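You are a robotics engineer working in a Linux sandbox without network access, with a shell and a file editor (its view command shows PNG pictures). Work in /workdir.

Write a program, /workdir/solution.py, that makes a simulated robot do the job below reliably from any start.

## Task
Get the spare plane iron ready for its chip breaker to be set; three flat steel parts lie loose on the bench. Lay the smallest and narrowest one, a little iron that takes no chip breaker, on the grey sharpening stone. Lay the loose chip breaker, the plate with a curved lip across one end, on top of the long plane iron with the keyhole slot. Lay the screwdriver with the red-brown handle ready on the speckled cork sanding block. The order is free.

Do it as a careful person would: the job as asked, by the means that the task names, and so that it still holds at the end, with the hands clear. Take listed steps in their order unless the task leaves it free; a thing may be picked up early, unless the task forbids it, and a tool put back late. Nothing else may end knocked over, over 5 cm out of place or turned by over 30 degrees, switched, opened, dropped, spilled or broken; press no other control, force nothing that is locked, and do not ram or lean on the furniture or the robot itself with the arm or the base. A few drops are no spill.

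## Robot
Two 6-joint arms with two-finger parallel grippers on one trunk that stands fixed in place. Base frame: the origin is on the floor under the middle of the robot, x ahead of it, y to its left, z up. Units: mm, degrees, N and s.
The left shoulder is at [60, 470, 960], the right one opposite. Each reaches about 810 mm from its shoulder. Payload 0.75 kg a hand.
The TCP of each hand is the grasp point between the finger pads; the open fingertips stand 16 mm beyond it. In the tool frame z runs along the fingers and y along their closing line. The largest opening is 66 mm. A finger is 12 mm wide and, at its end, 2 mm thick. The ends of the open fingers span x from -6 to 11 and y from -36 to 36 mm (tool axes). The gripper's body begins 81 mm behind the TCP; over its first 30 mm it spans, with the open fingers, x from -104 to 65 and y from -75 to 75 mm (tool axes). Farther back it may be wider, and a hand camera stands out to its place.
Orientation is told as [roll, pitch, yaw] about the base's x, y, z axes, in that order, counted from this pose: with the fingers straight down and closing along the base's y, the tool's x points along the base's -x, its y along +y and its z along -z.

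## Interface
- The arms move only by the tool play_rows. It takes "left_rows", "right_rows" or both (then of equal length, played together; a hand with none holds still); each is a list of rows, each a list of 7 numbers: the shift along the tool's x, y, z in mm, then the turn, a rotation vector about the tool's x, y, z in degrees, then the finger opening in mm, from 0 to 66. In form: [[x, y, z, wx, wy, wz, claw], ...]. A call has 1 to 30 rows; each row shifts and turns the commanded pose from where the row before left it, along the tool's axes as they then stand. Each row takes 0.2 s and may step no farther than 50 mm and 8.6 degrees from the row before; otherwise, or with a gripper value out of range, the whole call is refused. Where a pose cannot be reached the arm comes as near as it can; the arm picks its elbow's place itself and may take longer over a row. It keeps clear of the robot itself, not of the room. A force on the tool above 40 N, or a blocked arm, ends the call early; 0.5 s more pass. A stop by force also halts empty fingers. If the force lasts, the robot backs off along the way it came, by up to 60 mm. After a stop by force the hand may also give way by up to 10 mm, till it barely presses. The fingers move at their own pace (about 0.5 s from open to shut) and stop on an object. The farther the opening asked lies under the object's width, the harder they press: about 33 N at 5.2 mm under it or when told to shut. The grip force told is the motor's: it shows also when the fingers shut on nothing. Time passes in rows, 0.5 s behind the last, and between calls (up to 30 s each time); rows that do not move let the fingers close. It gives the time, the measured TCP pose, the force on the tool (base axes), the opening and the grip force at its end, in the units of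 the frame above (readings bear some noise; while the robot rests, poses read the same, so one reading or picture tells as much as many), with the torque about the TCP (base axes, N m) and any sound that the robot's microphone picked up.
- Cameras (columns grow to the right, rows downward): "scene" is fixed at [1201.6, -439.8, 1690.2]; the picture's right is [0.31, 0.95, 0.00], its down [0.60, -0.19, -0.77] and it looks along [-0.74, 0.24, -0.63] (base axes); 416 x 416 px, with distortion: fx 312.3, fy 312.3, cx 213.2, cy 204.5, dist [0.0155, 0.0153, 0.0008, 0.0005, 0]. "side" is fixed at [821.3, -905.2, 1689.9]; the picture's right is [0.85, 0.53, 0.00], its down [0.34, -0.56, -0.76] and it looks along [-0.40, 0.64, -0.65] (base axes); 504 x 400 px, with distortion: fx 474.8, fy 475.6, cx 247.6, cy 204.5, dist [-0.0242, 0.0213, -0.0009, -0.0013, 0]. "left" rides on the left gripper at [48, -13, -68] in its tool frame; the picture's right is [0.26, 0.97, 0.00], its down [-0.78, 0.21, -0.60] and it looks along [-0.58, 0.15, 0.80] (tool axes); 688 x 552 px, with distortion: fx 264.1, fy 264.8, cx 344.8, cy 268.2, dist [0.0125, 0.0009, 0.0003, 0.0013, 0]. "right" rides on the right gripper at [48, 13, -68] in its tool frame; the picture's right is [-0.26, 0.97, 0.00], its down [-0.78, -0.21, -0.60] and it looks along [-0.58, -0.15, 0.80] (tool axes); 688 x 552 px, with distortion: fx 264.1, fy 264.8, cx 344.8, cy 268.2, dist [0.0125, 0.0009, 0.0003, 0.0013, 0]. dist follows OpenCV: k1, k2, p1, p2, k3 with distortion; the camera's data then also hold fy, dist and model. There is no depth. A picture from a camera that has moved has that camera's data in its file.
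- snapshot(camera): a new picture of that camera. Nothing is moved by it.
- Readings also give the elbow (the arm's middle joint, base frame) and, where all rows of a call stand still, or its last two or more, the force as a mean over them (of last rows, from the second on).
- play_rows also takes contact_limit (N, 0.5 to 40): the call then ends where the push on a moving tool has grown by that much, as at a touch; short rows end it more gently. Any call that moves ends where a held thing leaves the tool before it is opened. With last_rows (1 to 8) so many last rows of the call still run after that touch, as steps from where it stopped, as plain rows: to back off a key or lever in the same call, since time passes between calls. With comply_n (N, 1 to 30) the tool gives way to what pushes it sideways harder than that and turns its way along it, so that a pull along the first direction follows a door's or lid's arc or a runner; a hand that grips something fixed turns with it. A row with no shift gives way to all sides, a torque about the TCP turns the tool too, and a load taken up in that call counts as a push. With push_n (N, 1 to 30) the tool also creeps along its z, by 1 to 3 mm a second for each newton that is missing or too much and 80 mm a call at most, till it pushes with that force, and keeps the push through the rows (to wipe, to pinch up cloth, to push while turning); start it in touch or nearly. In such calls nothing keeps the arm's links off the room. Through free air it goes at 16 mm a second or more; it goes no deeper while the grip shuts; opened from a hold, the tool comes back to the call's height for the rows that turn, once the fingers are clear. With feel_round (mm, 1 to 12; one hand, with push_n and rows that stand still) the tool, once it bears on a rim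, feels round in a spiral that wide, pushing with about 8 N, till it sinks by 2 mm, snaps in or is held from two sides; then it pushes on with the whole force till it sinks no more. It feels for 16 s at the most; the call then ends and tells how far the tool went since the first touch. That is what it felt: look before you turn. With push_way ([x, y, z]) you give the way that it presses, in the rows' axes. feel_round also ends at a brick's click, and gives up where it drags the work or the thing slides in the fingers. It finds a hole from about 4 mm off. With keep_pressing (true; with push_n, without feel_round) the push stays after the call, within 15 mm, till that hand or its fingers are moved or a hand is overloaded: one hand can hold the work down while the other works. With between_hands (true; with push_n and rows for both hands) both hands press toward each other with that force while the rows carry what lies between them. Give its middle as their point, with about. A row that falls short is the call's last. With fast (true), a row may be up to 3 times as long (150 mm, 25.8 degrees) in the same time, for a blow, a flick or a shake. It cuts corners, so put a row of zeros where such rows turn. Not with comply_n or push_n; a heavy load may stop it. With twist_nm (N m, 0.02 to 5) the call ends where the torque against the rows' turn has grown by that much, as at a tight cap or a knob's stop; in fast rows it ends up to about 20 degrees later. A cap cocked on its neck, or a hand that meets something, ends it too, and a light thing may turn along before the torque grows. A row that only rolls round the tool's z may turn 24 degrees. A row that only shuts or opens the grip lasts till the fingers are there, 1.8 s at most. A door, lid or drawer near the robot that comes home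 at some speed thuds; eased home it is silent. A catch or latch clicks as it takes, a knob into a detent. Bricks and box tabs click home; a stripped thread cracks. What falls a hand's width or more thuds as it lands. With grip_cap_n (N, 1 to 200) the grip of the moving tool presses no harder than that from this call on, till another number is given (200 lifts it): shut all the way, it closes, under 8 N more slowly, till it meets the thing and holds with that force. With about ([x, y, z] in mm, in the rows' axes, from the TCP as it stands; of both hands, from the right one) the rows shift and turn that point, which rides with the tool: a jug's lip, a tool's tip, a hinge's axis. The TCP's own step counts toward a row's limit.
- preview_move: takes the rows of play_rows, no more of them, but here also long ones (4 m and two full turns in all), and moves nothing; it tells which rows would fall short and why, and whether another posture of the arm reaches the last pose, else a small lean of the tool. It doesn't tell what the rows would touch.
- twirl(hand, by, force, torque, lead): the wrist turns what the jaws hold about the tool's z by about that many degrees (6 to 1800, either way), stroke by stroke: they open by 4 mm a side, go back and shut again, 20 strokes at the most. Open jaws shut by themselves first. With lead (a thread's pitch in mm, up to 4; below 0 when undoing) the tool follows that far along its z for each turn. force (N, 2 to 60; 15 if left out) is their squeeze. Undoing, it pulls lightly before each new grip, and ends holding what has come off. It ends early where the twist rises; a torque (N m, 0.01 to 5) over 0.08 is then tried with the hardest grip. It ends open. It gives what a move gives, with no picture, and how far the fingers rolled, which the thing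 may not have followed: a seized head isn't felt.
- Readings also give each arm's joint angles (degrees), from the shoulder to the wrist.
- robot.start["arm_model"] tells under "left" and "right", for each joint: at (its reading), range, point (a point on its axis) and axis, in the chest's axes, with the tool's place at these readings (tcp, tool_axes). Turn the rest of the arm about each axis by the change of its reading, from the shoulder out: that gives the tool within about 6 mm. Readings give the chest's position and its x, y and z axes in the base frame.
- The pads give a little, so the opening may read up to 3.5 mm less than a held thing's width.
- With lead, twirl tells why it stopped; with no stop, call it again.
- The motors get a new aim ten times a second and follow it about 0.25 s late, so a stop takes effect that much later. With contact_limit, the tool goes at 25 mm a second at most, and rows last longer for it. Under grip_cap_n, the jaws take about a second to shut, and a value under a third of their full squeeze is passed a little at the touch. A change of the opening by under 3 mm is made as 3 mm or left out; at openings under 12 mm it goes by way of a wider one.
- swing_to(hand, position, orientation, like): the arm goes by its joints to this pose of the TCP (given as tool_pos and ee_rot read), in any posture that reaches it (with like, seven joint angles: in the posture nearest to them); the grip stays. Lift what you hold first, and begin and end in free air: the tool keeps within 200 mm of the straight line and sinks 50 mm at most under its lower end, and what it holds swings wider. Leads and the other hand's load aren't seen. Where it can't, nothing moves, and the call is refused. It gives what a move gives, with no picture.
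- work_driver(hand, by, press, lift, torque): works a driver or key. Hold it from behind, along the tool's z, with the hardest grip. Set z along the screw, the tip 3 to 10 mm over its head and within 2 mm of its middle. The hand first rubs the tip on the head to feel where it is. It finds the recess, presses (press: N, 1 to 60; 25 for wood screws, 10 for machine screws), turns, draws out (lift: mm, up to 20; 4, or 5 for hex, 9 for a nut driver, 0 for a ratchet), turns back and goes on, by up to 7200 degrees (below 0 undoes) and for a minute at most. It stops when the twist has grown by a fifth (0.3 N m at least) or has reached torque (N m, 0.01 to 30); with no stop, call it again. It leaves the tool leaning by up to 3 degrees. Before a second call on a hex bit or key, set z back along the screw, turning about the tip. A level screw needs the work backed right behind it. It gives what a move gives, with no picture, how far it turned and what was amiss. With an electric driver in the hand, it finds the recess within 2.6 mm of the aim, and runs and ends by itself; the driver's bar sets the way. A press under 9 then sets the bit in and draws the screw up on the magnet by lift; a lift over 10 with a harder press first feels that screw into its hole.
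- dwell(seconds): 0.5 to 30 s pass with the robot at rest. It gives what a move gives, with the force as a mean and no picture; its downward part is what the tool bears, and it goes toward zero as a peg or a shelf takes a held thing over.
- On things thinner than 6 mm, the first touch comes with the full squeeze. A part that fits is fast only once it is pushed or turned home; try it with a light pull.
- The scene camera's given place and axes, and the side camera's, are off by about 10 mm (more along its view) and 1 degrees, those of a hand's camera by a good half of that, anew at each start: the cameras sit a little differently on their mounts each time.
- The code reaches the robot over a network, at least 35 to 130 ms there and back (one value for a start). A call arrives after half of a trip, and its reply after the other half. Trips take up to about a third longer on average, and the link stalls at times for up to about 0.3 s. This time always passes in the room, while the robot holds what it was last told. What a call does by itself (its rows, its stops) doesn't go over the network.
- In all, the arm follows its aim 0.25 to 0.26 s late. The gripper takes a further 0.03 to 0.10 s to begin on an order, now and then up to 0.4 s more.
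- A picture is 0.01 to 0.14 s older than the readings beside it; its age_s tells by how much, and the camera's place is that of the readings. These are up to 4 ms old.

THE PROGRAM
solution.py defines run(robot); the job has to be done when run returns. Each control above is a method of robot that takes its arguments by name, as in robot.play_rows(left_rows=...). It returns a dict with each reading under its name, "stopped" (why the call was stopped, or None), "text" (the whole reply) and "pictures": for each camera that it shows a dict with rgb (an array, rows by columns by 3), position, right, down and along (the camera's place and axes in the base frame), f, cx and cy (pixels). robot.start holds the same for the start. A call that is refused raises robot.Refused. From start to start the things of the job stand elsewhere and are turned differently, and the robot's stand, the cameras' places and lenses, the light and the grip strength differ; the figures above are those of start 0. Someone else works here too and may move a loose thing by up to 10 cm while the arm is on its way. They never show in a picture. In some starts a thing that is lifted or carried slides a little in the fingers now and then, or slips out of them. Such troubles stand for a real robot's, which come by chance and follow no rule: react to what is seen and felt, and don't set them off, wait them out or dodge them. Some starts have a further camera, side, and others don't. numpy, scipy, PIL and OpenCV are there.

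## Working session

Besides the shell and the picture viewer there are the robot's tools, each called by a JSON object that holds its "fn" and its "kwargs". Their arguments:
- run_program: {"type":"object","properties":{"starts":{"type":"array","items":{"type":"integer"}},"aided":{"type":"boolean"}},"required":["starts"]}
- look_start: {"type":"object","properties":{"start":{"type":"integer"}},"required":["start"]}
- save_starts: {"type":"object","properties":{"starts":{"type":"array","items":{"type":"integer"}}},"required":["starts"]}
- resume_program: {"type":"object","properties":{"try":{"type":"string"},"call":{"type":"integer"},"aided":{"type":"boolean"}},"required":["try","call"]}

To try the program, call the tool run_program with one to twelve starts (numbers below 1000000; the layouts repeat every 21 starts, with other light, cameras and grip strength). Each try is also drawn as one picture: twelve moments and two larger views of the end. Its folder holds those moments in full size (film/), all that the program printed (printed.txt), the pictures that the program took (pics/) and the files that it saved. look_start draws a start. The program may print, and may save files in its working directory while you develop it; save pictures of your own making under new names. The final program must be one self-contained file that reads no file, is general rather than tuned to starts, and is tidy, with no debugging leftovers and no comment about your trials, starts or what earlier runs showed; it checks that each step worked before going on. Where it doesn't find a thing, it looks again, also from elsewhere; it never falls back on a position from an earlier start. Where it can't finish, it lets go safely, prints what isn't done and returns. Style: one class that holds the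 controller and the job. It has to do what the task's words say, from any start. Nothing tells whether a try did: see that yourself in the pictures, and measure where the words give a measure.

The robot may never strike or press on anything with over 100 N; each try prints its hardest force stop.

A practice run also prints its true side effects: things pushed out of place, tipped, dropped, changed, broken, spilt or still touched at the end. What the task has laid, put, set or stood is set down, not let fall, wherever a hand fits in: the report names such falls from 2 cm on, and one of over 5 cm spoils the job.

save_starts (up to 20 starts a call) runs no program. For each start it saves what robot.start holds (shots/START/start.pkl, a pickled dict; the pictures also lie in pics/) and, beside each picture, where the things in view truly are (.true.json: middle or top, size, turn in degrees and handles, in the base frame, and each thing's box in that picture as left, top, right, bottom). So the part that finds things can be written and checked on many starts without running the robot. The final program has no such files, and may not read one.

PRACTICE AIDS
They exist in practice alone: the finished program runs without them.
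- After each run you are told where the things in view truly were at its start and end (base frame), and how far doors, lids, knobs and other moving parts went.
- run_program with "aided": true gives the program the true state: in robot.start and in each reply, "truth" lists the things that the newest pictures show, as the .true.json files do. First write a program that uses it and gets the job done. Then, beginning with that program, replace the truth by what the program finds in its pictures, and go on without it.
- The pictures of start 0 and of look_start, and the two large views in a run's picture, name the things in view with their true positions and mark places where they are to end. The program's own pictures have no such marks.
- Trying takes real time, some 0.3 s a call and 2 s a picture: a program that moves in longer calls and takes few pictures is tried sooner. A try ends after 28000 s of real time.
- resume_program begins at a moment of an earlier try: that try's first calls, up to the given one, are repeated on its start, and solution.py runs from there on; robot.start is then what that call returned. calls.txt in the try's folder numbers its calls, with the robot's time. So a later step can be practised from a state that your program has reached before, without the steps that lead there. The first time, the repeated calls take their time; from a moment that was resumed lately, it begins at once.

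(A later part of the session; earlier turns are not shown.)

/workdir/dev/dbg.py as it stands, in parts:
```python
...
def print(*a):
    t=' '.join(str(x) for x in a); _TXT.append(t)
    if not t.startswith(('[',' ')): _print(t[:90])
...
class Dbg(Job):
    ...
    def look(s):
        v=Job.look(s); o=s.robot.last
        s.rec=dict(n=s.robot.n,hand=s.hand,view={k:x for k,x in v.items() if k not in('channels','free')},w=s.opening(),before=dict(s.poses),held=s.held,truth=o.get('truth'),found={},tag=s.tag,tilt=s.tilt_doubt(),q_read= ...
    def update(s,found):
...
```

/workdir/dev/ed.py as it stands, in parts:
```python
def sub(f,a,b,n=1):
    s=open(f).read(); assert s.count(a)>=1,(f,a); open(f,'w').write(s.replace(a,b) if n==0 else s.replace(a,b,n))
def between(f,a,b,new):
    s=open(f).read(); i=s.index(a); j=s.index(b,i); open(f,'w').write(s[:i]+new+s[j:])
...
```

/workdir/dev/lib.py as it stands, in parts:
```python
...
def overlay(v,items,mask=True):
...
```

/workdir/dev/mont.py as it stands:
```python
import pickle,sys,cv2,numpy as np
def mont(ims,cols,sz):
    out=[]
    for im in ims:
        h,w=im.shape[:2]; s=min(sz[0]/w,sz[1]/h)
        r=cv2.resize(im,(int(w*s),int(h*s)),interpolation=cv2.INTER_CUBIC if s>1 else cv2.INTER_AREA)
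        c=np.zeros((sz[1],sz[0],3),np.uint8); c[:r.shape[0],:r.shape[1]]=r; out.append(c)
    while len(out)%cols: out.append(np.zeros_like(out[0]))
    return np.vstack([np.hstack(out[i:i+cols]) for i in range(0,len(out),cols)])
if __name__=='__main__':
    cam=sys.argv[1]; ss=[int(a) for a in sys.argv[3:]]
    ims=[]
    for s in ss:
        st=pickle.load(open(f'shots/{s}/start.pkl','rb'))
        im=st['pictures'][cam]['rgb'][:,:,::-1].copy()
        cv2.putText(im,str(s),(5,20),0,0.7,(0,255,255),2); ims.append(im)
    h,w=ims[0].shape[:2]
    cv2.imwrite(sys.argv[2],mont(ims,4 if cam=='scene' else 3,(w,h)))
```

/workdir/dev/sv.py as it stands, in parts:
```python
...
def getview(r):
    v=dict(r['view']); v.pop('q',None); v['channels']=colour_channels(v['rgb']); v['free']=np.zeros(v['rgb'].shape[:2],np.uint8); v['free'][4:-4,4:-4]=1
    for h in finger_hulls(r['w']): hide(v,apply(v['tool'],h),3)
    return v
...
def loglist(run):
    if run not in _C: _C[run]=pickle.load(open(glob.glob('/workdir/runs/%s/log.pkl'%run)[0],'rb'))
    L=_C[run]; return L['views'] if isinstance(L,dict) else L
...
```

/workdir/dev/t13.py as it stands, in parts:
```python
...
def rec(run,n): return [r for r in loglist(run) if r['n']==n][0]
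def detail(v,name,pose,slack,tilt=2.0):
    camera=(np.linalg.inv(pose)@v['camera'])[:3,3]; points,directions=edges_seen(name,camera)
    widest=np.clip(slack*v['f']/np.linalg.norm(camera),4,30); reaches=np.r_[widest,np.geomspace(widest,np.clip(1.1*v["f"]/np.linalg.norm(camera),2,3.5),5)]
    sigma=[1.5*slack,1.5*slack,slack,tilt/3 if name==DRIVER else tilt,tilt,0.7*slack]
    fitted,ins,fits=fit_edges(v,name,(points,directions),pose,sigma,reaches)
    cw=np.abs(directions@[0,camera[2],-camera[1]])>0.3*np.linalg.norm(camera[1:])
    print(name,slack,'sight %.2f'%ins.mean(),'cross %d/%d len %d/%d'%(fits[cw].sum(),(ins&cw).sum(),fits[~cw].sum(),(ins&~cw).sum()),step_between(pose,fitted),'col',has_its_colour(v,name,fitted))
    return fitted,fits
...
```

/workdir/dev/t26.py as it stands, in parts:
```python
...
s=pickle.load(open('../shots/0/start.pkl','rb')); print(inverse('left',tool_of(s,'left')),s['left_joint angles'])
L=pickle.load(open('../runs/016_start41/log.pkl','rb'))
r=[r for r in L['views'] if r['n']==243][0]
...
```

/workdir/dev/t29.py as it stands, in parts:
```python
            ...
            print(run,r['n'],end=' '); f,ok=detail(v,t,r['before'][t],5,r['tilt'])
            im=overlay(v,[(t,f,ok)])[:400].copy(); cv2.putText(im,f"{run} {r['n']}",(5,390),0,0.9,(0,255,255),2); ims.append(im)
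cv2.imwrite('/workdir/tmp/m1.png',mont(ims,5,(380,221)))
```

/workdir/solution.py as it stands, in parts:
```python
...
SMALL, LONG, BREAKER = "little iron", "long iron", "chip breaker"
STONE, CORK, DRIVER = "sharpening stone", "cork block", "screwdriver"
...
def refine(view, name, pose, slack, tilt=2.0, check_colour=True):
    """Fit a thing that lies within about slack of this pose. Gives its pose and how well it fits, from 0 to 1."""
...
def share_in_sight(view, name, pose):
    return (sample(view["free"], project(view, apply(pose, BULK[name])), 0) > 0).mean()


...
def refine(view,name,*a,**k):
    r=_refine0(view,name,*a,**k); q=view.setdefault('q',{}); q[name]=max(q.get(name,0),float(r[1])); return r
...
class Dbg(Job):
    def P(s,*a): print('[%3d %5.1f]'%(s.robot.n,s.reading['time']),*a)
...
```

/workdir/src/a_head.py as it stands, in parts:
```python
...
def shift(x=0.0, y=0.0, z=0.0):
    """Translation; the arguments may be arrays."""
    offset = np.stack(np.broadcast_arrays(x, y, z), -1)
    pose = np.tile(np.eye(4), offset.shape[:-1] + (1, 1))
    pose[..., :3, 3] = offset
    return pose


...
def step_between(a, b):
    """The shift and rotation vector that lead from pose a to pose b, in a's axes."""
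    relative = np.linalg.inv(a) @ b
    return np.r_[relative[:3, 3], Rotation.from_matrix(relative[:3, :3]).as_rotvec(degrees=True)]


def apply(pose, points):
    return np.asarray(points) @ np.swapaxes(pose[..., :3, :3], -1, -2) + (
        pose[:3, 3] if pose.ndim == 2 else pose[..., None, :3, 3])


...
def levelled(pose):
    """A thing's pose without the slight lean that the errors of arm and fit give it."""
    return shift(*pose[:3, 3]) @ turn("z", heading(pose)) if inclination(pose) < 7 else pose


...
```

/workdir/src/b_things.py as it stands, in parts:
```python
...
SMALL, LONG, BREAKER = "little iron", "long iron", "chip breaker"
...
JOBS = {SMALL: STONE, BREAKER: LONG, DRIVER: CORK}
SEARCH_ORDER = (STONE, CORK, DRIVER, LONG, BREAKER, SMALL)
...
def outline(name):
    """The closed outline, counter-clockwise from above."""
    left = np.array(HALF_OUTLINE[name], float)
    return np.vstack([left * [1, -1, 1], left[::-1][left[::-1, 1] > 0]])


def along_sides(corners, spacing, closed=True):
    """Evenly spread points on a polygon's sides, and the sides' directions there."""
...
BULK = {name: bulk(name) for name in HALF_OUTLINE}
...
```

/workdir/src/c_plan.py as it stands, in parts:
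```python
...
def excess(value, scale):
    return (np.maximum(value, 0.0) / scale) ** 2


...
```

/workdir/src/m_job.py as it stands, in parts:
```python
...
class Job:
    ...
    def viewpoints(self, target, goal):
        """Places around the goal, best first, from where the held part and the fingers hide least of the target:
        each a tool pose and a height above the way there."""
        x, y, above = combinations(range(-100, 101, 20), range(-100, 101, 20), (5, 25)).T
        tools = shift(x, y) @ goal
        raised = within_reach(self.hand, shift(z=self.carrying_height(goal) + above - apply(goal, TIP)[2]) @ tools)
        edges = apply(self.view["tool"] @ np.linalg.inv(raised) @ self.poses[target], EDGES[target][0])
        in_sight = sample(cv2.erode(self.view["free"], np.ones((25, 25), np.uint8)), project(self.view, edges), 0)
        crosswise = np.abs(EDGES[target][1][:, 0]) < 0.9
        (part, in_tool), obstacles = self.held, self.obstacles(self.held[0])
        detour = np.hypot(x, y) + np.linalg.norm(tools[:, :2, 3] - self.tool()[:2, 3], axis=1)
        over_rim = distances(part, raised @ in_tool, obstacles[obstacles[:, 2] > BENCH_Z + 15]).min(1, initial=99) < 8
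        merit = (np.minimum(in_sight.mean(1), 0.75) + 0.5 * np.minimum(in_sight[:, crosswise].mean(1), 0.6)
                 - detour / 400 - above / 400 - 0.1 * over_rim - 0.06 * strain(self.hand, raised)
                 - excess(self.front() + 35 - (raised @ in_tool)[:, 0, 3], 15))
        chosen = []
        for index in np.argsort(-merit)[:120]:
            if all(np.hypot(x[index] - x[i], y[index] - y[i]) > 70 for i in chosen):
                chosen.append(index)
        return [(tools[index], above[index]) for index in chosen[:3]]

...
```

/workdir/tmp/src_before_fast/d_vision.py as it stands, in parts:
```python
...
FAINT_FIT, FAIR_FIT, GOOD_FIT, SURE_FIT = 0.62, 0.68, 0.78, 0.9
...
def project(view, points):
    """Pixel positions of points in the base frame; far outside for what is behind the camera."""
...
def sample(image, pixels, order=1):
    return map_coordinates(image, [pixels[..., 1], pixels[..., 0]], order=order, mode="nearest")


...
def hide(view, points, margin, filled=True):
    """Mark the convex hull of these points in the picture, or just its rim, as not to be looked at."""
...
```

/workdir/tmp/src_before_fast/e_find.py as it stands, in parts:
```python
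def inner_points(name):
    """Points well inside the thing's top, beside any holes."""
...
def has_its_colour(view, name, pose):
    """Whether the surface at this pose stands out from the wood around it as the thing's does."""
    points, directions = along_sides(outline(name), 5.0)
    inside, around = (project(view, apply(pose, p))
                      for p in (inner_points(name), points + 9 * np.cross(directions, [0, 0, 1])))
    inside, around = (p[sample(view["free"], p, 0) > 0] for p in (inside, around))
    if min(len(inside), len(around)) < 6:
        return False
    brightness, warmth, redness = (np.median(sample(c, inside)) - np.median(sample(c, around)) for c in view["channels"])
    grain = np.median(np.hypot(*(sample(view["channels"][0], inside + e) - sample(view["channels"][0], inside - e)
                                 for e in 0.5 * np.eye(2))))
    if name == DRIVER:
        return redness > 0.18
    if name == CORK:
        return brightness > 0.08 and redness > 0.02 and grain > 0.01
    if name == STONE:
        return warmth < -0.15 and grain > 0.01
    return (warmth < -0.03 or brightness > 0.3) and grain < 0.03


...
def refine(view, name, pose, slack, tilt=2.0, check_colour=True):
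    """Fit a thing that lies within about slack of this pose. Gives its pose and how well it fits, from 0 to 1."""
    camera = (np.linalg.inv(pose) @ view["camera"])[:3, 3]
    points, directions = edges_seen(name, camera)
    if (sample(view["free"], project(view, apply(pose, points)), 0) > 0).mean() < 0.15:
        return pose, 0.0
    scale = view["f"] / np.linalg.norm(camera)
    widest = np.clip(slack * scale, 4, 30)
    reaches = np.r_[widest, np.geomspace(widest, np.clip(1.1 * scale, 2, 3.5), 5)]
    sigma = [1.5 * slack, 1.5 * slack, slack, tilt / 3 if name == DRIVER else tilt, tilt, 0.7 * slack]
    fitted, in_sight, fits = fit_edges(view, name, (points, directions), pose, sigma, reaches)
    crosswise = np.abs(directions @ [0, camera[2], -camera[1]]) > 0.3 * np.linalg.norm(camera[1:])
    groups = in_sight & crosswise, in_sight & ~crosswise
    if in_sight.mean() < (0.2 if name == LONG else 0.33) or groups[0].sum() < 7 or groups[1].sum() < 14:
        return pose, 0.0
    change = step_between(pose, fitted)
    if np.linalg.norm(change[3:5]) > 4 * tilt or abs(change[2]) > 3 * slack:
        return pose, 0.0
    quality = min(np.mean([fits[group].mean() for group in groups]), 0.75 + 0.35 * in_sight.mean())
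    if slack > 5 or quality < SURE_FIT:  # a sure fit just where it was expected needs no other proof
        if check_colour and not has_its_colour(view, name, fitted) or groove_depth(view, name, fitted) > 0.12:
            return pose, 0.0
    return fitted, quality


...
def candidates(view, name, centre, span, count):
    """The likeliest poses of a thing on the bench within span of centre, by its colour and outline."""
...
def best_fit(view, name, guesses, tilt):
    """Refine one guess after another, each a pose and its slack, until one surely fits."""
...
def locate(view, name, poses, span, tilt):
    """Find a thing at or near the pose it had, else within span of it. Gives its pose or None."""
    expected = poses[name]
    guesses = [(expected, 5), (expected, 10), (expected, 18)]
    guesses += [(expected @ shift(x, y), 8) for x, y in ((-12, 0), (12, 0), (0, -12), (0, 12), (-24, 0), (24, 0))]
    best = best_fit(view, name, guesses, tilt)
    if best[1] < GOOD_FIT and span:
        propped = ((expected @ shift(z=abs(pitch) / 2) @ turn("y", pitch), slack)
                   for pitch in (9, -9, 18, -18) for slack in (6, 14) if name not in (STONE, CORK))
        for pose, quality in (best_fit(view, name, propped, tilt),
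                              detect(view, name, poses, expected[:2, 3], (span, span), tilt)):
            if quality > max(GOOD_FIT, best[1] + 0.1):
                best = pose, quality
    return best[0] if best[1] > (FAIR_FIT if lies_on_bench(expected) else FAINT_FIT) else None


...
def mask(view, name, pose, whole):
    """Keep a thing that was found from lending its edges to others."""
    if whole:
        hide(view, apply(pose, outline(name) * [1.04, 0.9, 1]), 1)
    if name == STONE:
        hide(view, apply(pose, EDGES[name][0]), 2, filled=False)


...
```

View /workdir/tmp/m1.png

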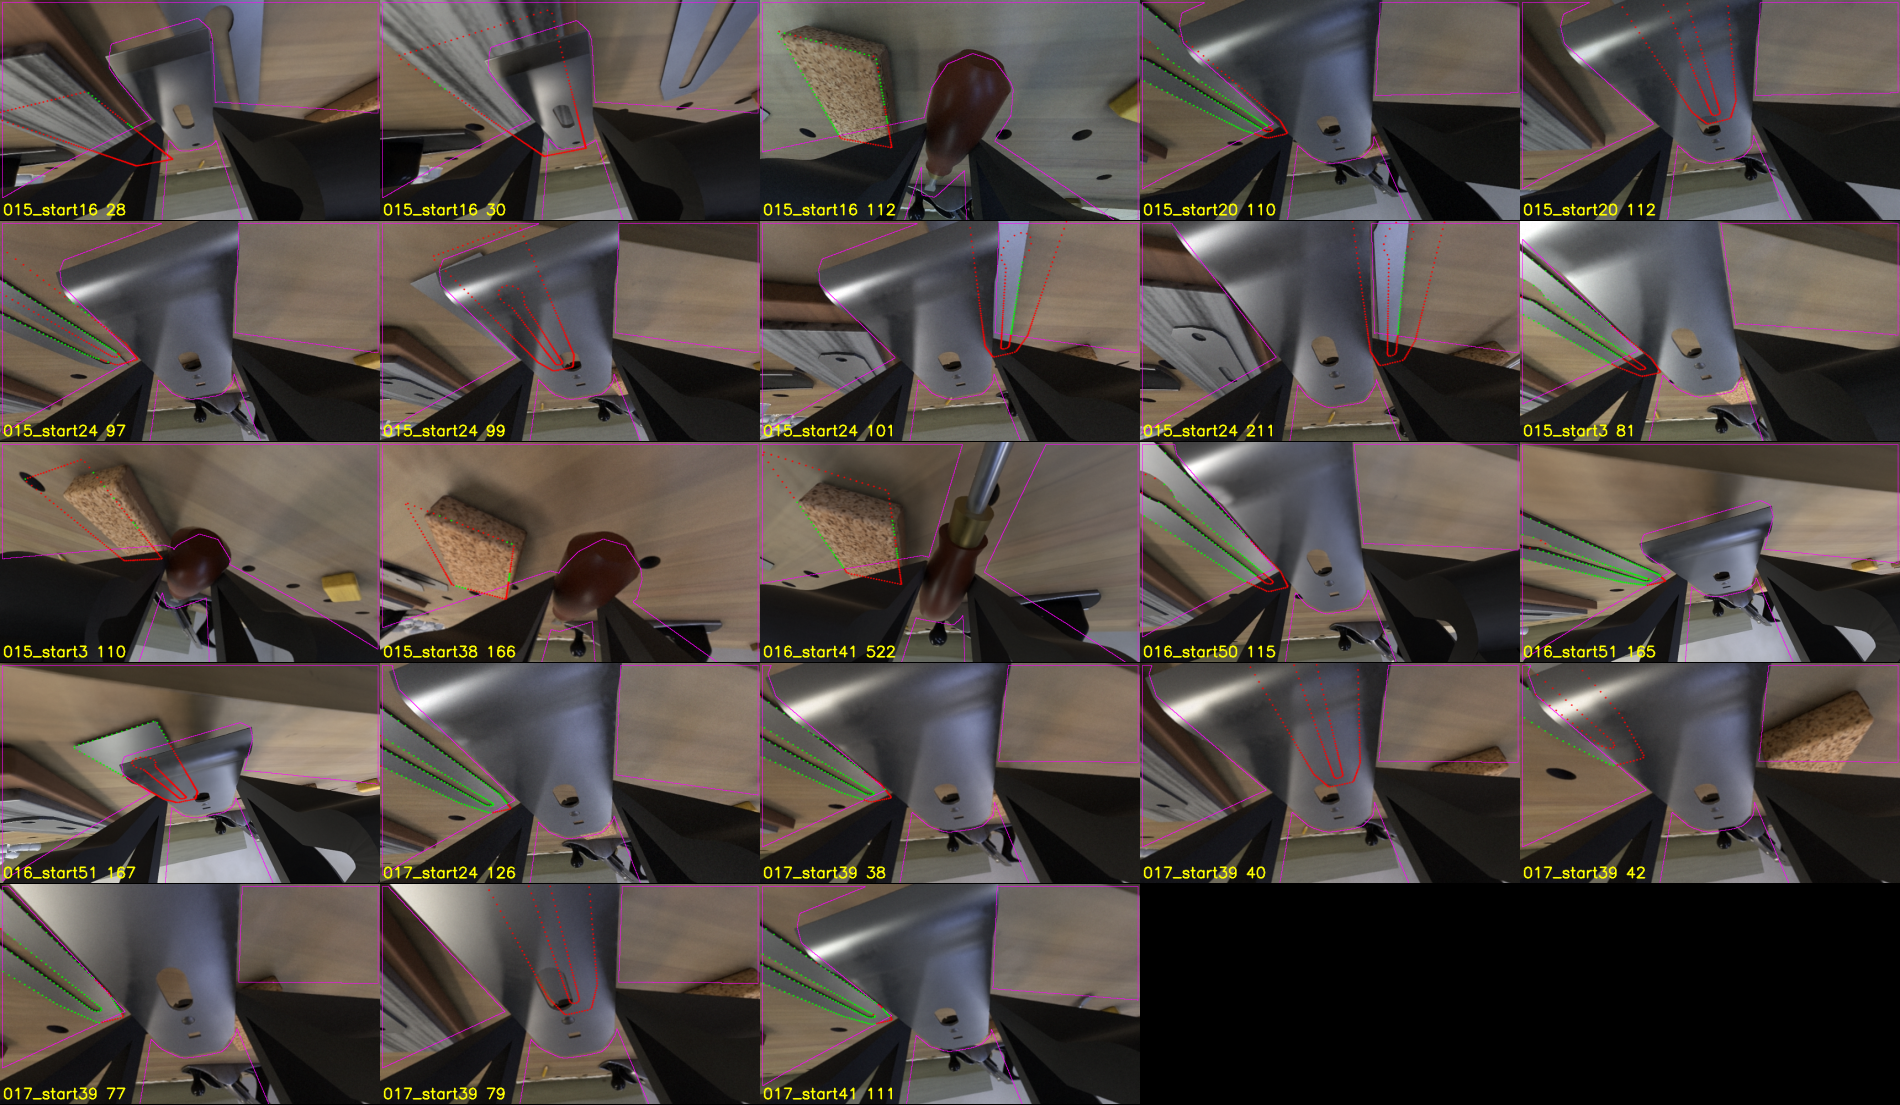

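```bash
cd /workdir/dev; cat > t30.py <<'E'
from t13 import *
ims=[]
def col(view,name,pose):
    points, directions = along_sides(outline(name), 5.0)
    inside, around = (project(view, apply(pose, p)) for p in (inner_points(name), points + 9 * np.cross(directions, [0, 0, 1])))
    inside, around = (p[sample(view["free"], p, 0) > 0] for p in (inside, around))
    return np.round([np.median(sample(c, inside)) - np.median(sample(c, around)) for c in view["channels"]],3)
for run,n in (('015_start16',28),('015_start16',30),('015_start16',112),('015_start3',110),('015_start38',166),('016_start41',522)):
    r=rec(run,n); p=r['held'][0]; t=JOBS[p]; v=getview(r)
    hide(v,apply(v['tool']@r['held2'][1],np.vstack([BULK[p],BULK[p]-[0,0,4]])),3)
    nx=[x for x in loglist(run) if x['n']>n and t in x['found']][0]
    T=nx['found'][t]
    print(run,n,'later seen at',step_between(r['before'][t],T)); f,ok=detail(v,t,levelled(T),10,r['tilt']); print('  colour',col(v,t,f))
    c=candidates(v,t,r['before'][t][:2,3],(130,130),8); print('  cands',[step_between(levelled(T),x)[[0,1,5]].round() for x in c])
    print('  locate',locate(v,t,r['before'],130,r['tilt']) is not None)
    im=overlay(v,[(t,f,ok)])[:400].copy(); cv2.putText(im,f"{run} {r['n']}",(5,390),0,0.9,(0,255,255),2); ims.append(im)
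cv2.imwrite('/workdir/tmp/m1.png',mont(ims,3,(630,366)))
E
python t30.py
```

```text
015_start16 28 later seen at [-26.16  -0.3   -1.27   0.15  -0.34  -6.16]
sharpening stone 10 sight 0.31 cross 1/9 len 47/48 [-4.11  1.77  8.92 -0.67 -0.72 -0.01] col True
  colour [ 0.59 -0.4  -0.15]
  cands []
  locate False
015_start16 30 later seen at [-26.16  -0.3   -1.27   0.15  -0.34  -6.16]
sharpening stone 10 sight 0.23 cross 9/9 len 34/34 [-0.21 -4.34  3.08 -0.15  0.02 -0.18] col True
  colour [-0.02 -0.37 -0.15]
  cands [array([-65.,  -7.,   1.]), array([-38.,  -7.,   1.]), array([-12.,  -6.,   1.]), array([-85.,  -8.,   1.]), array([ 8., -5.,  1.]), array([ -2., -27., 163.]), array([-71.,  14., 133.]), array([-24., -28., 151.])]
  locate False
015_start16 112 later seen at [ 5.76  0.18  4.57  0.4  -0.15  3.3 ]
cork block 10 sight 0.67 cross 13/20 len 50/55 [-2.93 -1.   -2.94 -0.14 -0.46 -0.42] col False
  colour [0.   0.25 0.13]
  cands [array([ 1.,  7., -6.]), array([ -9.,  25., -30.]), array([-27.,  16., -18.])]
  locate False
015_start3 110 later seen at [18.99  3.88 -6.35  1.71  0.26 -1.19]
cork block 10 sight 0.62 cross 17/20 len 41/49 [ 2.18 -3.17 -4.03  0.67  0.17 -0.12] col False
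  colour [0.5  0.07 0.02]
  cands [array([-8.,  7.,  7.]), array([-35.,   4.,   7.]), array([-25., -18.,  85.]), array([ 7., -7., -5.]), array([-25.,  22., 103.])]
  locate False
015_start38 166 later seen at [-10.5   -2.96  -2.33   0.04   0.33  -1.83]
cork block 10 sight 0.73 cross 23/29 len 52/53 [ 3.76 -3.85  3.31 -0.37  0.21  0.13] col False
  colour [0.08 0.23 0.12]
  cands [array([ 7., -1.,  3.]), array([32., -1., -3.]), array([ 18., -31., -93.]), array([ -8.,  12., -15.]), array([ -7., -15.,  21.]), array([ 20.,  15., -39.]), array([-23.,  -2.,   3.]), array([  6.,  29., -75.])]
  locate False
016_start41 522 later seen at [-22.2    1.94  -1.38   0.05   0.09   1.49]
cork block 10 sight 0.53 cross 12/20 len 34/39 [-1.47 -0.42  1.31  0.22  0.36 -0.78] col False
  colour [0.04 0.21 0.12]
  cands [array([ 5.,  3., -2.]), array([ 23.,  12., -44.]), array([ 22., -19., -92.]), array([ 36.,  -4., -50.]), array([ -6.,  20., -26.]), array([-12.,  -8.,  10.]), array([   1.,  -24., -110.])]
  locate False
```

View /workdir/tmp/m1.png

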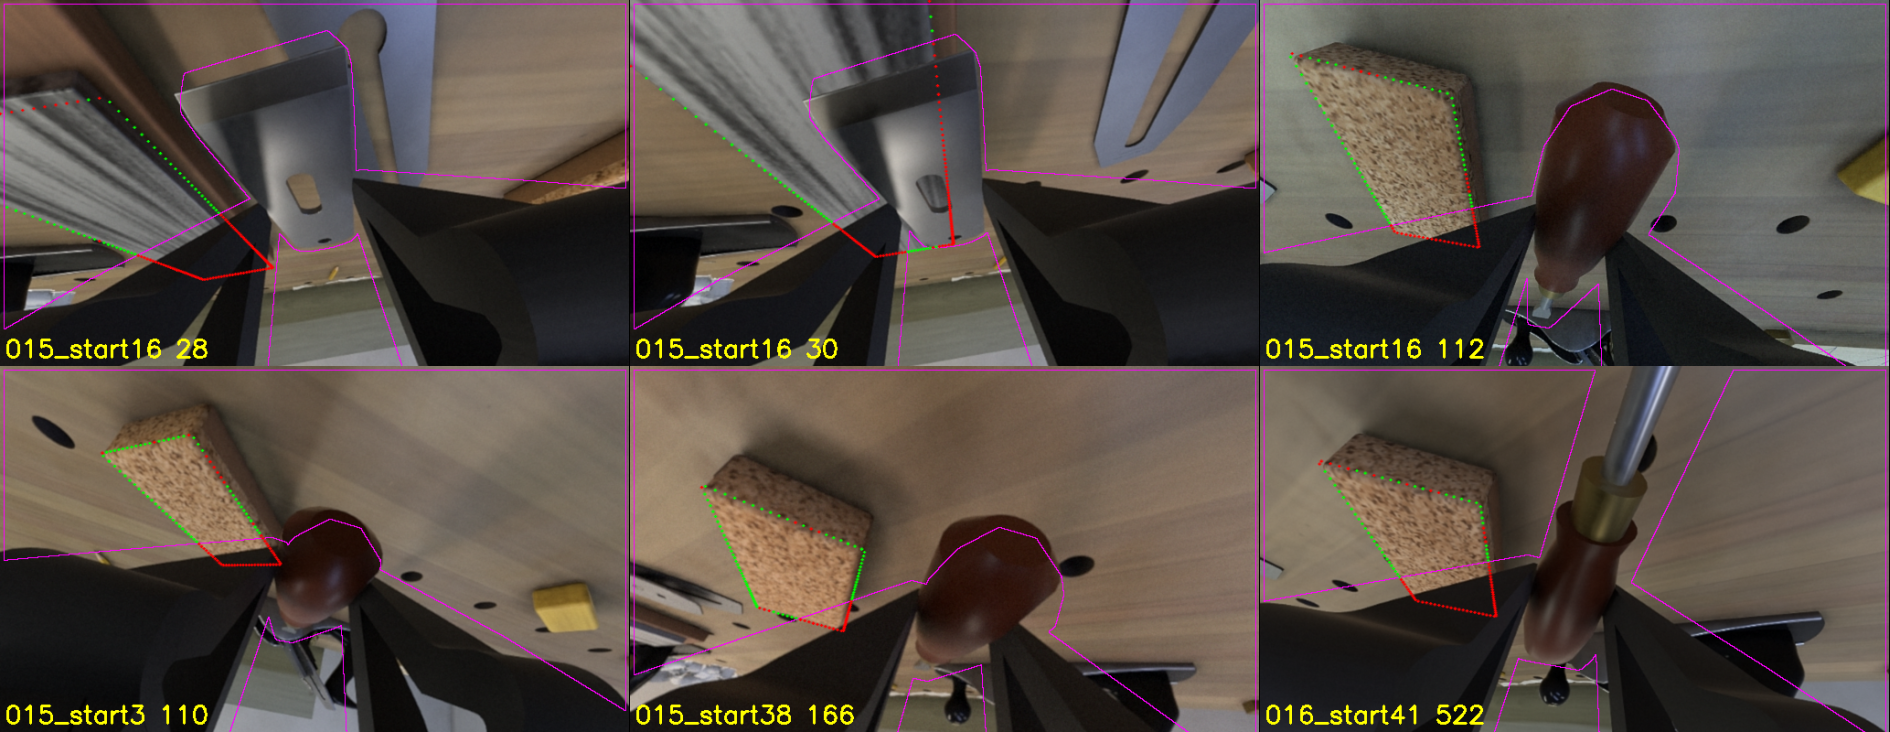

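```bash
cd /workdir/dev; cat t27.py; cat > t31.py <<'E'
from t13 import *
import solution as S
def col(view,name,pose):
    points, directions = along_sides(outline(name), 5.0)
    inside, around = (project(view, apply(pose, p)) for p in (inner_points(name), points + 9 * np.cross(directions, [0, 0, 1])))
    inside, around = (p[sample(view["free"], p, 0) > 0] for p in (inside, around))
    if min(len(inside), len(around)) < 6: return None
    grain = np.median(np.hypot(*(sample(view["channels"][0], inside + e) - sample(view["channels"][0], inside - e) for e in 0.5 * np.eye(2))))
    return [np.median(sample(c, inside)) - np.median(sample(c, around)) for c in view["channels"]]+[grain]
good,bad=[],[]
for run in sorted(glob.glob('/workdir/runs/01[4-7]_*')):
    run=run.split('/')[-1]
    L=loglist(run)
    for i,r in enumerate(L):
        if CORK not in r['before'] or (i%3 and not r['tag'].startswith('aim')): continue
        v=getview(r); P=r['found'].get(CORK,r['before'][CORK])
        if r.get('held2'):
            p=r['held2'][0]; hide(v,apply(v['tool']@r['held2'][1],np.vstack([BULK[p],BULK[p]-[0,0,4]])),3)
        if share_in_sight(v,CORK,P)>0.4:
            f,q=refine(v,CORK,P,6,r['tilt'],False)
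            c=col(v,CORK,f)
            if q>0.68 and c: good.append(c+[q])
        if i%6==0:
          for g in candidates(v,CORK,(510,0),(200,400),6):
            f,q=refine(v,CORK,g,10,r['tilt'],False); c=col(v,CORK,f)
            if q>0.62 and c and np.linalg.norm(f[:2,3]-P[:2,3])>40: bad.append(c+[q,run,r['n'],f[:2,3]])
pickle.dump((good,bad),open('../tmp/cork.pkl','wb'))
G=np.array(good); np.set_printoptions(precision=3,suppress=True)
print(len(G)); print(np.percentile(G,[0,1,5,25,50,95],axis=0))
print('old pass',((G[:,0]>0.08)&(G[:,2]>0.02)&(G[:,3]>0.01)).mean())
print(G[~((G[:,0]>0.08)&(G[:,2]>0.02)&(G[:,3]>0.01))][:40])
print(len(bad))
for b in sorted(bad,key=lambda b:-b[4])[:40]: print(np.array(b[:5]),b[5:])
E
time python t31.py
```

```text
# all large jumps / tilted fits versus truth
from lib import *
import sys
for f in sorted(glob.glob('/workdir/runs/0*_start*/log.pkl')):
    run=f.split('/')[3]
    if run[:3]<sys.argv[1] or run[:3] in ('013','014'): continue
    L=pickle.load(open(f,'rb'))
    for r in L['views']:
        if not r['truth']: continue
        T={NAMES[t['name']]:t for t in r['truth'] if t['name'] in NAMES}
        for n,p in r['found'].items():
            c=apply(p,[0,0,{SMALL:1,LONG:1,BREAKER:8,STONE:13,CORK:15,DRIVER:10}[n]]); d=np.linalg.norm(p[:3,3]-r['view']['camera'][:3,3])
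            if n not in T: print(run,r['n'],r['hand'][0],r['tag'][:14],n,'not in view q%.2f d%d inc%d'%(r['q'].get(n,0),d,inclination(p))); continue
            e=np.linalg.norm(c-T[n]['centre'])
            if e>22+0.08*d: print(run,r['n'],r['hand'][0],r['tag'][:14],n,'err %d q%.2f d%d inc%d'%(e,r['q'].get(n,0),d,inclination(p)))
133
[[-0.341 -0.213 -0.017  0.012  0.69 ]
 [-0.3   -0.078  0.005  0.015  0.708]
 [-0.104  0.087  0.042  0.021  0.738]
 [ 0.196  0.134  0.068  0.027  0.843]
 [ 0.293  0.165  0.079  0.034  0.919]
 [ 0.657  0.256  0.134  0.064  1.   ]]
old pass 0.8646616541353384
[[ 0.079  0.191  0.103  0.035  0.8  ]
 [-0.031  0.254  0.134  0.05   0.771]
 [-0.011  0.138  0.1    0.059  0.868]
 [ 0.054  0.265  0.127  0.045  0.843]
 [-0.181  0.24   0.131  0.029  0.887]
 [-0.277  0.172  0.103  0.046  0.788]
 [-0.193  0.282  0.151  0.062  0.814]
 [-0.341  0.171  0.1    0.046  0.813]
 [-0.31   0.171  0.099  0.046  0.838]
 [-0.166  0.272  0.15   0.06   0.84 ]
 [ 0.033  0.158  0.089  0.066  0.863]
 [-0.104  0.305  0.159  0.077  0.736]
 [ 0.404 -0.005 -0.003  0.025  1.   ]
 [ 0.389 -0.093 -0.017  0.062  0.967]
 [-0.039  0.268  0.135  0.052  0.739]
 [-0.105  0.18   0.107  0.035  0.787]
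 [-0.009  0.217  0.127  0.027  0.69 ]
 [ 0.036  0.212  0.116  0.046  0.752]]
0
real	0m33.309s
user	0m31.737s
sys	0m1.646s
```

```bash
cd /workdir/dev; cat ed.py; cat lib.py | head -40
```

```text
def sub(f,a,b,n=1):
    s=open(f).read(); assert s.count(a)>=1,(f,a); open(f,'w').write(s.replace(a,b) if n==0 else s.replace(a,b,n))
def between(f,a,b,new):
    s=open(f).read(); i=s.index(a); j=s.index(b,i); open(f,'w').write(s[:i]+new+s[j:])
M,V,F,P,T,H=('/workdir/src/%s.py'%n for n in('m_job','d_vision','e_find','c_plan','b_things','a_head')); D='/workdir/dev/dbg.py'
import sys,glob,time; sys.path.insert(0,'/workdir/dev')
from geo import load,N,snaps,local
import pickle
for f in sorted(glob.glob('/workdir/src/[a-e]_*.py')): exec(compile(open(f).read(),f,'exec'))
np.set_printoptions(precision=2,suppress=True,linewidth=200)
NAMES=dict(zip(N,[SMALL,LONG,BREAKER,STONE,CORK,DRIVER]))
def truth_poses(T):
    if isinstance(T,list): T={t['name']:t for t in T}
    return {NAMES[n]:shift(*t['centre'][:2],880.)@turn('z',t['yaw']+(0 if n=='sanding block' else 90)) for n,t in T.items() if n in NAMES}
from mont import mont
def tool_of(r,h):
    p=shift(*r[h+'_tool_pos']); p[:3,:3]=Rotation.from_euler('xyz',r[h+'_ee_rot'],degrees=True).as_matrix(); return p@FINGERS_DOWN
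def views_of(f):
    L=pickle.load(open(f,'rb')); st=L['start']; given={};true={};out=[]
    for v in L['views']:
        h=v['hand']
        if h not in given:
            given[h]=np.linalg.inv(tool_of(st,h))@camera_pose(st['pictures'][h]); C=[calibrate_mount(u['pic'],given[h],u['w']) for u in L['views'] if u['hand']==h and u['w']>40][:6]
            true[h],q=max(C,key=lambda c:c[1]); v['cal']=(step_between(given[h],true[h]),[(round(float(c[1]),2),round(float(np.linalg.norm(apply(true[h]@np.linalg.inv(c[0]),TIP)-TIP)),1)) for c in C])
        tool=camera_pose(v['pic'])@np.linalg.inv(given[h]); w=make_view(v['pic'],tool@true[h]); w.update({k:x for k,x in v.items() if k!='tool'},tool=tool)
        for hull in finger_hulls(v['w']): hide(w,apply(tool,hull),3)
        out.append(w)
    return out
def overlay(v,items,mask=True):
    im=v['rgb'][:,:,::-1].copy()
    if mask: im[cv2.morphologyEx(v['free'],cv2.MORPH_GRADIENT,np.ones((2,2)))>0]=(255,0,255)
    for name,pose,ok in items:
        P=edges_seen(name,(np.linalg.inv(pose)@v['camera'])[:3,3])[0]
        for i,p in enumerate(project(v,apply(pose,P))):
            if abs(p).max()<2000: cv2.circle(im,(int(p[0]*4),int(p[1]*4)),4,(0,255,0) if ok is None or ok[i] else (0,0,255),-1,cv2.LINE_AA,2)
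    return im
```

```bash
cd /workdir/dev; rm -rf ../tmp/src_017; cp -r ../src ../tmp/src_017; cat > e.py <<'E'
from ed import *
sub(V,'return brightness > 0.08 and redness > 0.02 and grain > 0.01','return (brightness > 0.08 or redness > 0.06) and warmth > -0.15 and grain > 0.01') if 'brightness > 0.08 and' in open(V).read() else sub(F,'return brightness > 0.08 and redness > 0.02 and grain > 0.01','return (brightness > 0.08 or redness > 0.06) and warmth > -0.15 and grain > 0.01')
sub(F,'''    if in_sight.mean() < (0.2 if name == LONG else 0.33) or groups[0].sum() < 7 or groups[1].sum() < 14:
        return pose, 0.0
''','''    if (in_sight.mean() < (0.2 if name == LONG else 0.33) or groups[0].sum() < (7 if slack > 5 else 3)
            or groups[1].sum() < 14):
        return pose, 0.0
''')
between(F,'    guesses = [(expected, 5), (expected, 10)','    if best[1] < GOOD_FIT and span','''    best = best_fit(view, name, ((expected, slack) for slack in (5, 10, 18)), tilt)
    if best[1] < SURE_FIT:
        beside = ((expected @ shift(x, y), 8) for x, y in ((-12, 0), (12, 0), (0, -12), (0, 12), (-24, 0), (24, 0)))
        best = max(best, best_fit(view, name, beside, tilt), key=lambda fit: fit[1] + 0.06 * (fit is best))
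''')
sub(M,'''        merit = (np.minimum(in_sight.mean(1), 0.75) + 0.5''','''        merit = (np.minimum(in_sight.mean(1), 0.75) - excess(0.4 - in_sight.mean(1), 0.3) + 0.5''')
sub(M,'y[index] - y[i]) > 70 for','y[index] - y[i]) > 50 for')
E
python e.py; cat > t32.py <<'E'
# replay locate on logged views and compare with the log
from t13 import *
for run in sorted(glob.glob('/workdir/runs/'+sys.argv[1])):
    run=run.split('/')[-1]; L=loglist(run); tot=0
    for r in L:
        if r['tag'].startswith('survey') or r['tag']=='': continue
        v=getview(r); held=r['held'] and r['held'][0]
        if r.get('held2'): hide(v,apply(v['tool']@r['held2'][1],np.vstack([BULK[held],BULK[held]-[0,0,4]])),3)
        if 'q' not in r: continue
        T={NAMES[t['name']]:t for t in (r['truth'] or []) if t['name'] in NAMES}
        for name in sorted(SEARCH_ORDER,key=lambda n:n==LONG):
            if name==held or name not in r['before']: continue
            P=r['before'][name]; s=share_in_sight(v,name,P)
            want=name in r['tag'] or (held and name==JOBS[held] and r['tag'].startswith('aim'))
            if not(want or s>0.25 and np.linalg.norm(P[:2,3]-v['tool'][:2,3])<200): continue
            p=locate(v,name,r['before'],120*(s>0.6),r['tilt']); tot+=1
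            o=r['found'].get(name)
            if p is not None: mask(v,name,p,name in JOBS)
            if (p is None)!=(o is None) or p is not None and np.linalg.norm(p[:3,3]-o[:3,3])>5:
                f=lambda p:'none' if p is None else str(step_between(P,p)[[0,1,2,5]].round())
                print(run,r['n'],r['tag'][:10],name[:8],'W' if want else ' ','old',f(o),'new',f(p))
    print(run,tot)
E
(python t32.py '017_*' > ../tmp/o1.txt &  python t32.py '015_start[123][0-9]' > ../tmp/o2.txt; wait); cat ../tmp/o1.txt ../tmp/o2.txt
```

```text
017_start10 72 inspect sc cork blo   old none new [-1.  1. -2.  1.]
017_start10 72 inspect sc long iro   old [-3.  1.  6. -3.] new none
017_start10 75 inspect sc long iro   old [ 4. -3.  5.  4.] new none
017_start10 45
017_start24 13 grasp litt cork blo   old [-20.  -7.   2.   0.] new [-1.  0. -0. -1.]
017_start24 25 inspect li chip bre   old [ 7. -1. -4. -0.] new [-1. -0. -1. -0.]
017_start24 126 aim  long iro W old none new [-1. -2. -1.  0.]
017_start24 134 inspect ch long iro   old [-22.   1.   6.  -0.] new none
017_start24 157 inspect sc cork blo   old none new [-1. -2.  4. -0.]
017_start24 162 inspect sc long iro   old [1. 0. 1. 0.] new none
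017_start24 88
017_start39 38 aim  long iro W old none new [ 0. -0.  0. -0.]
017_start39 73 grasp chip cork blo   old [ 6.  3. -1. -1.] new [-1.  0. -0. -0.]
017_start39 77 aim  long iro W old none new [2. 3. 2. 0.]
017_start39 87 inspect ch long iro   old [-20.   0.   6.  -0.] new none
017_start39 140 grasp scre screwdri W old [22.  0. -8. -0.] new [ 0.  1.  0. -1.]
017_start39 165 inspect sc cork blo   old none new [-1. -1. -1. -0.]
017_start39 171 inspect sc long iro   old [ 1.  0.  0. -0.] new none
017_start39 77
017_start41 20 grasp litt long iro   old none new [-1.  1.  0. -0.]
017_start41 35 grasp litt little i W old none new [-10.  28.  -1.  -0.]
017_start41 35 grasp litt long iro   old none new [ 2. -1. -2. -0.]
017_start41 111 aim  long iro W old none new [-0.  0. -1.  0.]
017_start41 139 inspect ch long iro   old [-11.  -0.   8.  -0.] new none
017_start41 148 grasp chip long iro   old [-1. -1. -1. -1.] new none
017_start41 154 grasp chip long iro   old [-2.  0.  0.  1.] new none
017_start41 173 grasp chip sharpeni   old [22. -5. -0.  1.] new [ 1. -3. -1. -0.]
017_start41 185 inspect ch long iro   old [-1.  2.  2.  1.] new none
017_start41 199 aim  cork blo W old [-3.  1.  5.  0.] new [10. -2.  9.  0.]
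017_start41 205 inspect sc cork blo   old none new [-1.  3. -5.  0.]
017_start41 104
017_start53 157 aim  sharpeni   old [ 8. -4. -3. -0.] new [-0. -2.  0. -0.]
017_start53 188 inspect sc cork blo   old none new [ 1. -0. -1.  1.]
017_start53 92
015_start16 97 inspect ch long iro   old [10. -0. -2.  1.] new none
015_start16 112 aim  cork blo W old none new [3. 0. 1. 2.]
015_start16 125 inspect sc cork blo   old none new [-1.  0. -5.  0.]
015_start16 130 inspect ch long iro   old [-3.  2.  2. -0.] new none
015_start16 57
015_start18 38 aim  long iro   old none new [ 2. -0.  1.  0.]
015_start18 90 inspect ch sharpeni   old none new [-0. -1. -2. -0.]
015_start18 90 inspect ch long iro   old [-8.  1.  5.  0.] new none
015_start18 123 inspect sc cork blo   old none new [-0.  3.  1. -0.]
015_start18 126 inspect li long iro   old [-13.  -6.   0.  -2.] new none
015_start18 128 inspect ch long iro   old [-12.   2.  -0.   3.] new [-3.  3. -2.  3.]
015_start18 58
015_start19 41 grasp chip cork blo   old [-15.  15.  -1.   0.] new [-20.  13.  -0.   0.]
015_start19 49 grasp chip cork blo   old [ 6.  5. -1. -2.] new [-2.  1.  0. -1.]
015_start19 64 inspect ch long iro   old [-3.  2.  3.  1.] new none
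015_start19 90 inspect sc cork blo   old none new [ 2. -5. -8. -0.]
015_start19 95 inspect ch long iro   old [ 1.  2.  2. -2.] new none
015_start19 49
015_start20 22 grasp litt little i W old none new [ 0.  0. -0. -0.]
015_start20 63 aim  sharpeni W old [-8. -7.  3. -1.] new [ -1. -15.   8.  -1.]
015_start20 110 aim  long iro W old none new [ 2. -3.  1. -1.]
015_start20 124 inspect ch long iro   old [-5.  1.  3.  1.] new none
015_start20 147 inspect sc cork blo   old none new [-15.   4.  -6.   0.]
015_start20 71
015_start24 9 inspect li chip bre   old [ 6. -9. -4. -1.] new [-3. -8. -1. -1.]
015_start24 133 grasp chip cork blo   old none new [10.  0. -1.  0.]
015_start24 160 inspect ch sharpeni   old [-7.  1. -1. -0.] new [ 2.  1. -1. -0.]
015_start24 160 inspect ch long iro   old [11.  1. -2.  1.] new [-3.  1.  1.  1.]
015_start24 213 aim  long iro W old [-15. -18.  -2.   4.] new none
015_start24 222 inspect ch long iro   old [ 1.  1. -1. -0.] new none
015_start24 97
015_start33 84 inspect ch sharpeni   old [-10.   3.   3.  -0.] new [-3.  3.  2. -0.]
015_start33 84 inspect ch long iro   old [13.  0. -2.  1.] new none
015_start33 113 inspect sc cork blo   old none new [2. 2. 2. 0.]
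015_start33 43
015_start38 93 grasp chip cork blo   old [-2.  8. -1. -0.] new [-1. -1. -1. -0.]
015_start38 119 inspect ch cork blo   old [ 5. -8.  7.  1.] new [-8.  7. 12.  1.]
015_start38 150 inspect ch sharpeni   old [-10.   1.  -1.  -2.] new [-0. -1.  1. -2.]
015_start38 150 inspect ch long iro   old [12.  2.  0.  2.] new none
015_start38 166 aim  cork blo W old none new [-7. -7.  1. -2.]
015_start38 177 inspect sc cork blo   old none new [0. 0. 0. 0.]
015_start38 102
```

```bash
cd /workdir/dev; cat > t33.py <<'E'
from t13 import *
ims=[]
for run,n in (('017_start10',72),('017_start24',134),('017_start39',87),('017_start41',148),('017_start41',185),('015_start24',213)):
    r=rec(run,n); v=getview(r); print(run,n,r['q'])
    if r.get('held2'): hide(v,apply(v['tool']@r['held2'][1],np.vstack([BULK[BREAKER],BULK[BREAKER]-[0,0,4]])),3)
    for k in r['found']:
        if k!=LONG: mask(v,k,r['found'][k],k in JOBS)
    for s in (5,10,18): f,ok=detail(v,LONG,r['before'][LONG],s,r['tilt']); print('   ',refine(v,LONG,r['before'][LONG],s,r['tilt'])[1])
    im=overlay(v,[(LONG,r['found'][LONG],None),(LONG,f,ok&False)])[:400].copy(); cv2.putText(im,f"{run} {r['n']}",(5,390),0,0.9,(0,255,255),2); ims.append(im)
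cv2.imwrite('/workdir/tmp/m1.png',mont(ims,3,(630,366)))
E
python t33.py; grep -n "def mask" -A8 ../src/e_find.py ../tmp/src_017/e_find.py; grep -n "def mask" -A8 ../solution.py
```

```text
017_start10 72 {'cork block': 0, 'screwdriver': 0.8948170731707317, 'chip breaker': 1.0, 'long iron': 0.8055555555555556}
long iron 5 sight 0.26 cross 6/6 len 47/55 [-2.85 -0.68  1.92 -0.82 -0.22  0.44] col False
    0.0
long iron 10 sight 0.26 cross 6/6 len 50/55 [-3.47  2.03  3.9  -0.68 -0.35  0.71] col False
    0.0
long iron 18 sight 0.25 cross 7/7 len 29/52 [-3.35  0.56  4.5  -0.37 -0.01  2.26] col False
    0.0
017_start24 134 {'sharpening stone': 0.9078804347826087, 'chip breaker': 0.986842105263158, 'little iron': 0.7294871794871796, 'long iron': 0.8803797468354431}
long iron 5 sight 0.36 cross 10/10 len 60/75 [-4.04  1.57  3.44 -0.03  0.74  0.43] col False
    0.0
long iron 10 sight 0.36 cross 10/10 len 60/76 [-6.9   1.48  4.21  0.14  0.19  0.35] col False
    0.0
long iron 18 sight 0.38 cross 10/10 len 59/80 [-8.19  1.44  4.57  0.17 -0.05  0.32] col False
    0.0
017_start39 87 {'chip breaker': 0.9473684210526316, 'little iron': 0.6714285714285715, 'long iron': 0.8784810126582279}
long iron 5 sight 0.31 cross 10/10 len 38/63 [-4.97  0.39  2.73 -0.31  0.31  0.34] col False
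    0.0
long iron 10 sight 0.38 cross 10/10 len 57/79 [-8.94  0.07  4.7  -0.15 -0.19 -0.38] col False
    0.0
long iron 18 sight 0.39 cross 10/10 len 60/82 [-11.24   0.06   5.64  -0.05  -0.7   -0.61] col False
    0.0
017_start41 148 {'chip breaker': 0.9445885841363973, 'long iron': 0.8326810176125244}
long iron 5 sight 0.31 cross 0/1 len 57/72 [-0.61 -0.49 -1.44  0.01 -0.79 -0.64] col False
    0.0
long iron 10 sight 0.33 cross 3/4 len 60/74 [-0.47 -0.48 -1.37  0.08 -0.8  -0.59] col False
    0.0
long iron 18 sight 0.33 cross 4/5 len 60/74 [-0.26 -0.48 -1.35  0.1  -0.79 -0.58] col False
    0.0
017_start41 185 {'sharpening stone': 0.88125, 'chip breaker': 0.868421052631579, 'little iron': 0.6555970149253731, 'long iron': 0.8917721518987342}
long iron 5 sight 0.41 cross 15/16 len 61/80 [-0.67  1.67  2.16  0.45  1.14  0.7 ] col False
    0.0
long iron 10 sight 0.41 cross 15/16 len 61/80 [-0.69  1.65  2.35  0.45  1.04  0.68] col False
    0.0
long iron 18 sight 0.41 cross 16/17 len 61/81 [-0.7   1.65  2.35  0.45  1.05  0.68] col False
    0.0
015_start24 213 {'sharpening stone': 0, 'little iron': 0.4238095238095238, 'long iron': 0.9050632911392404}
long iron 5 sight 0.51 cross 0/14 len 30/106 [ 0.    3.11 -1.44 -0.42 -0.39  3.71] col True
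    0.14150943396226415
long iron 10 sight 0.56 cross 3/14 len 29/119 [10.6   3.89 -1.5  -0.36 -0.3   3.85] col True
    0.22899159663865545
long iron 18 sight 0.55 cross 2/14 len 9/116 [ 6.48 -0.84  2.25 -0.01  0.08 -7.59] col True
    0.11022167487684728
../src/e_find.py:163:def mask(view, name, pose, whole):
../src/e_find.py-164-    """Keep a thing that was found from lending its edges to others."""
../src/e_find.py-165-    if whole:
../src/e_find.py-166-        hide(view, apply(pose, outline(name) * [1.04, 0.9, 1]), 1)
../src/e_find.py-167-    if name == STONE:
../src/e_find.py-168-        hide(view, apply(pose, EDGES[name][0]), 2, filled=False)
../src/e_find.py-169-
../src/e_find.py-170-
../src/e_find.py-171-def share_in_sight(view, name, pose):
--
../tmp/src_017/e_find.py:161:def mask(view, name, pose, whole):
../tmp/src_017/e_find.py-162-    """Keep a thing that was found from lending its edges to others."""
../tmp/src_017/e_find.py-163-    if whole:
../tmp/src_017/e_find.py-164-        hide(view, apply(pose, outline(name) * [1.04, 0.9, 1]), 1)
../tmp/src_017/e_find.py-165-    if name == STONE:
../tmp/src_017/e_find.py-166-        hide(view, apply(pose, EDGES[name][0]), 2, filled=False)
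../tmp/src_017/e_find.py-167-
../tmp/src_017/e_find.py-168-
../tmp/src_017/e_find.py-169-def share_in_sight(view, name, pose):
817:def mask(view, name, pose, whole):
818-    """Keep a thing that was found from lending its edges to others."""
819-    if whole:
820-        hide(view, apply(pose, outline(name) * [1.04, 0.9, 1]), 1)
821-    if name == STONE:
822-        hide(view, apply(pose, EDGES[name][0]), 2, filled=False)
823-
824-
825-def share_in_sight(view, name, pose):
```

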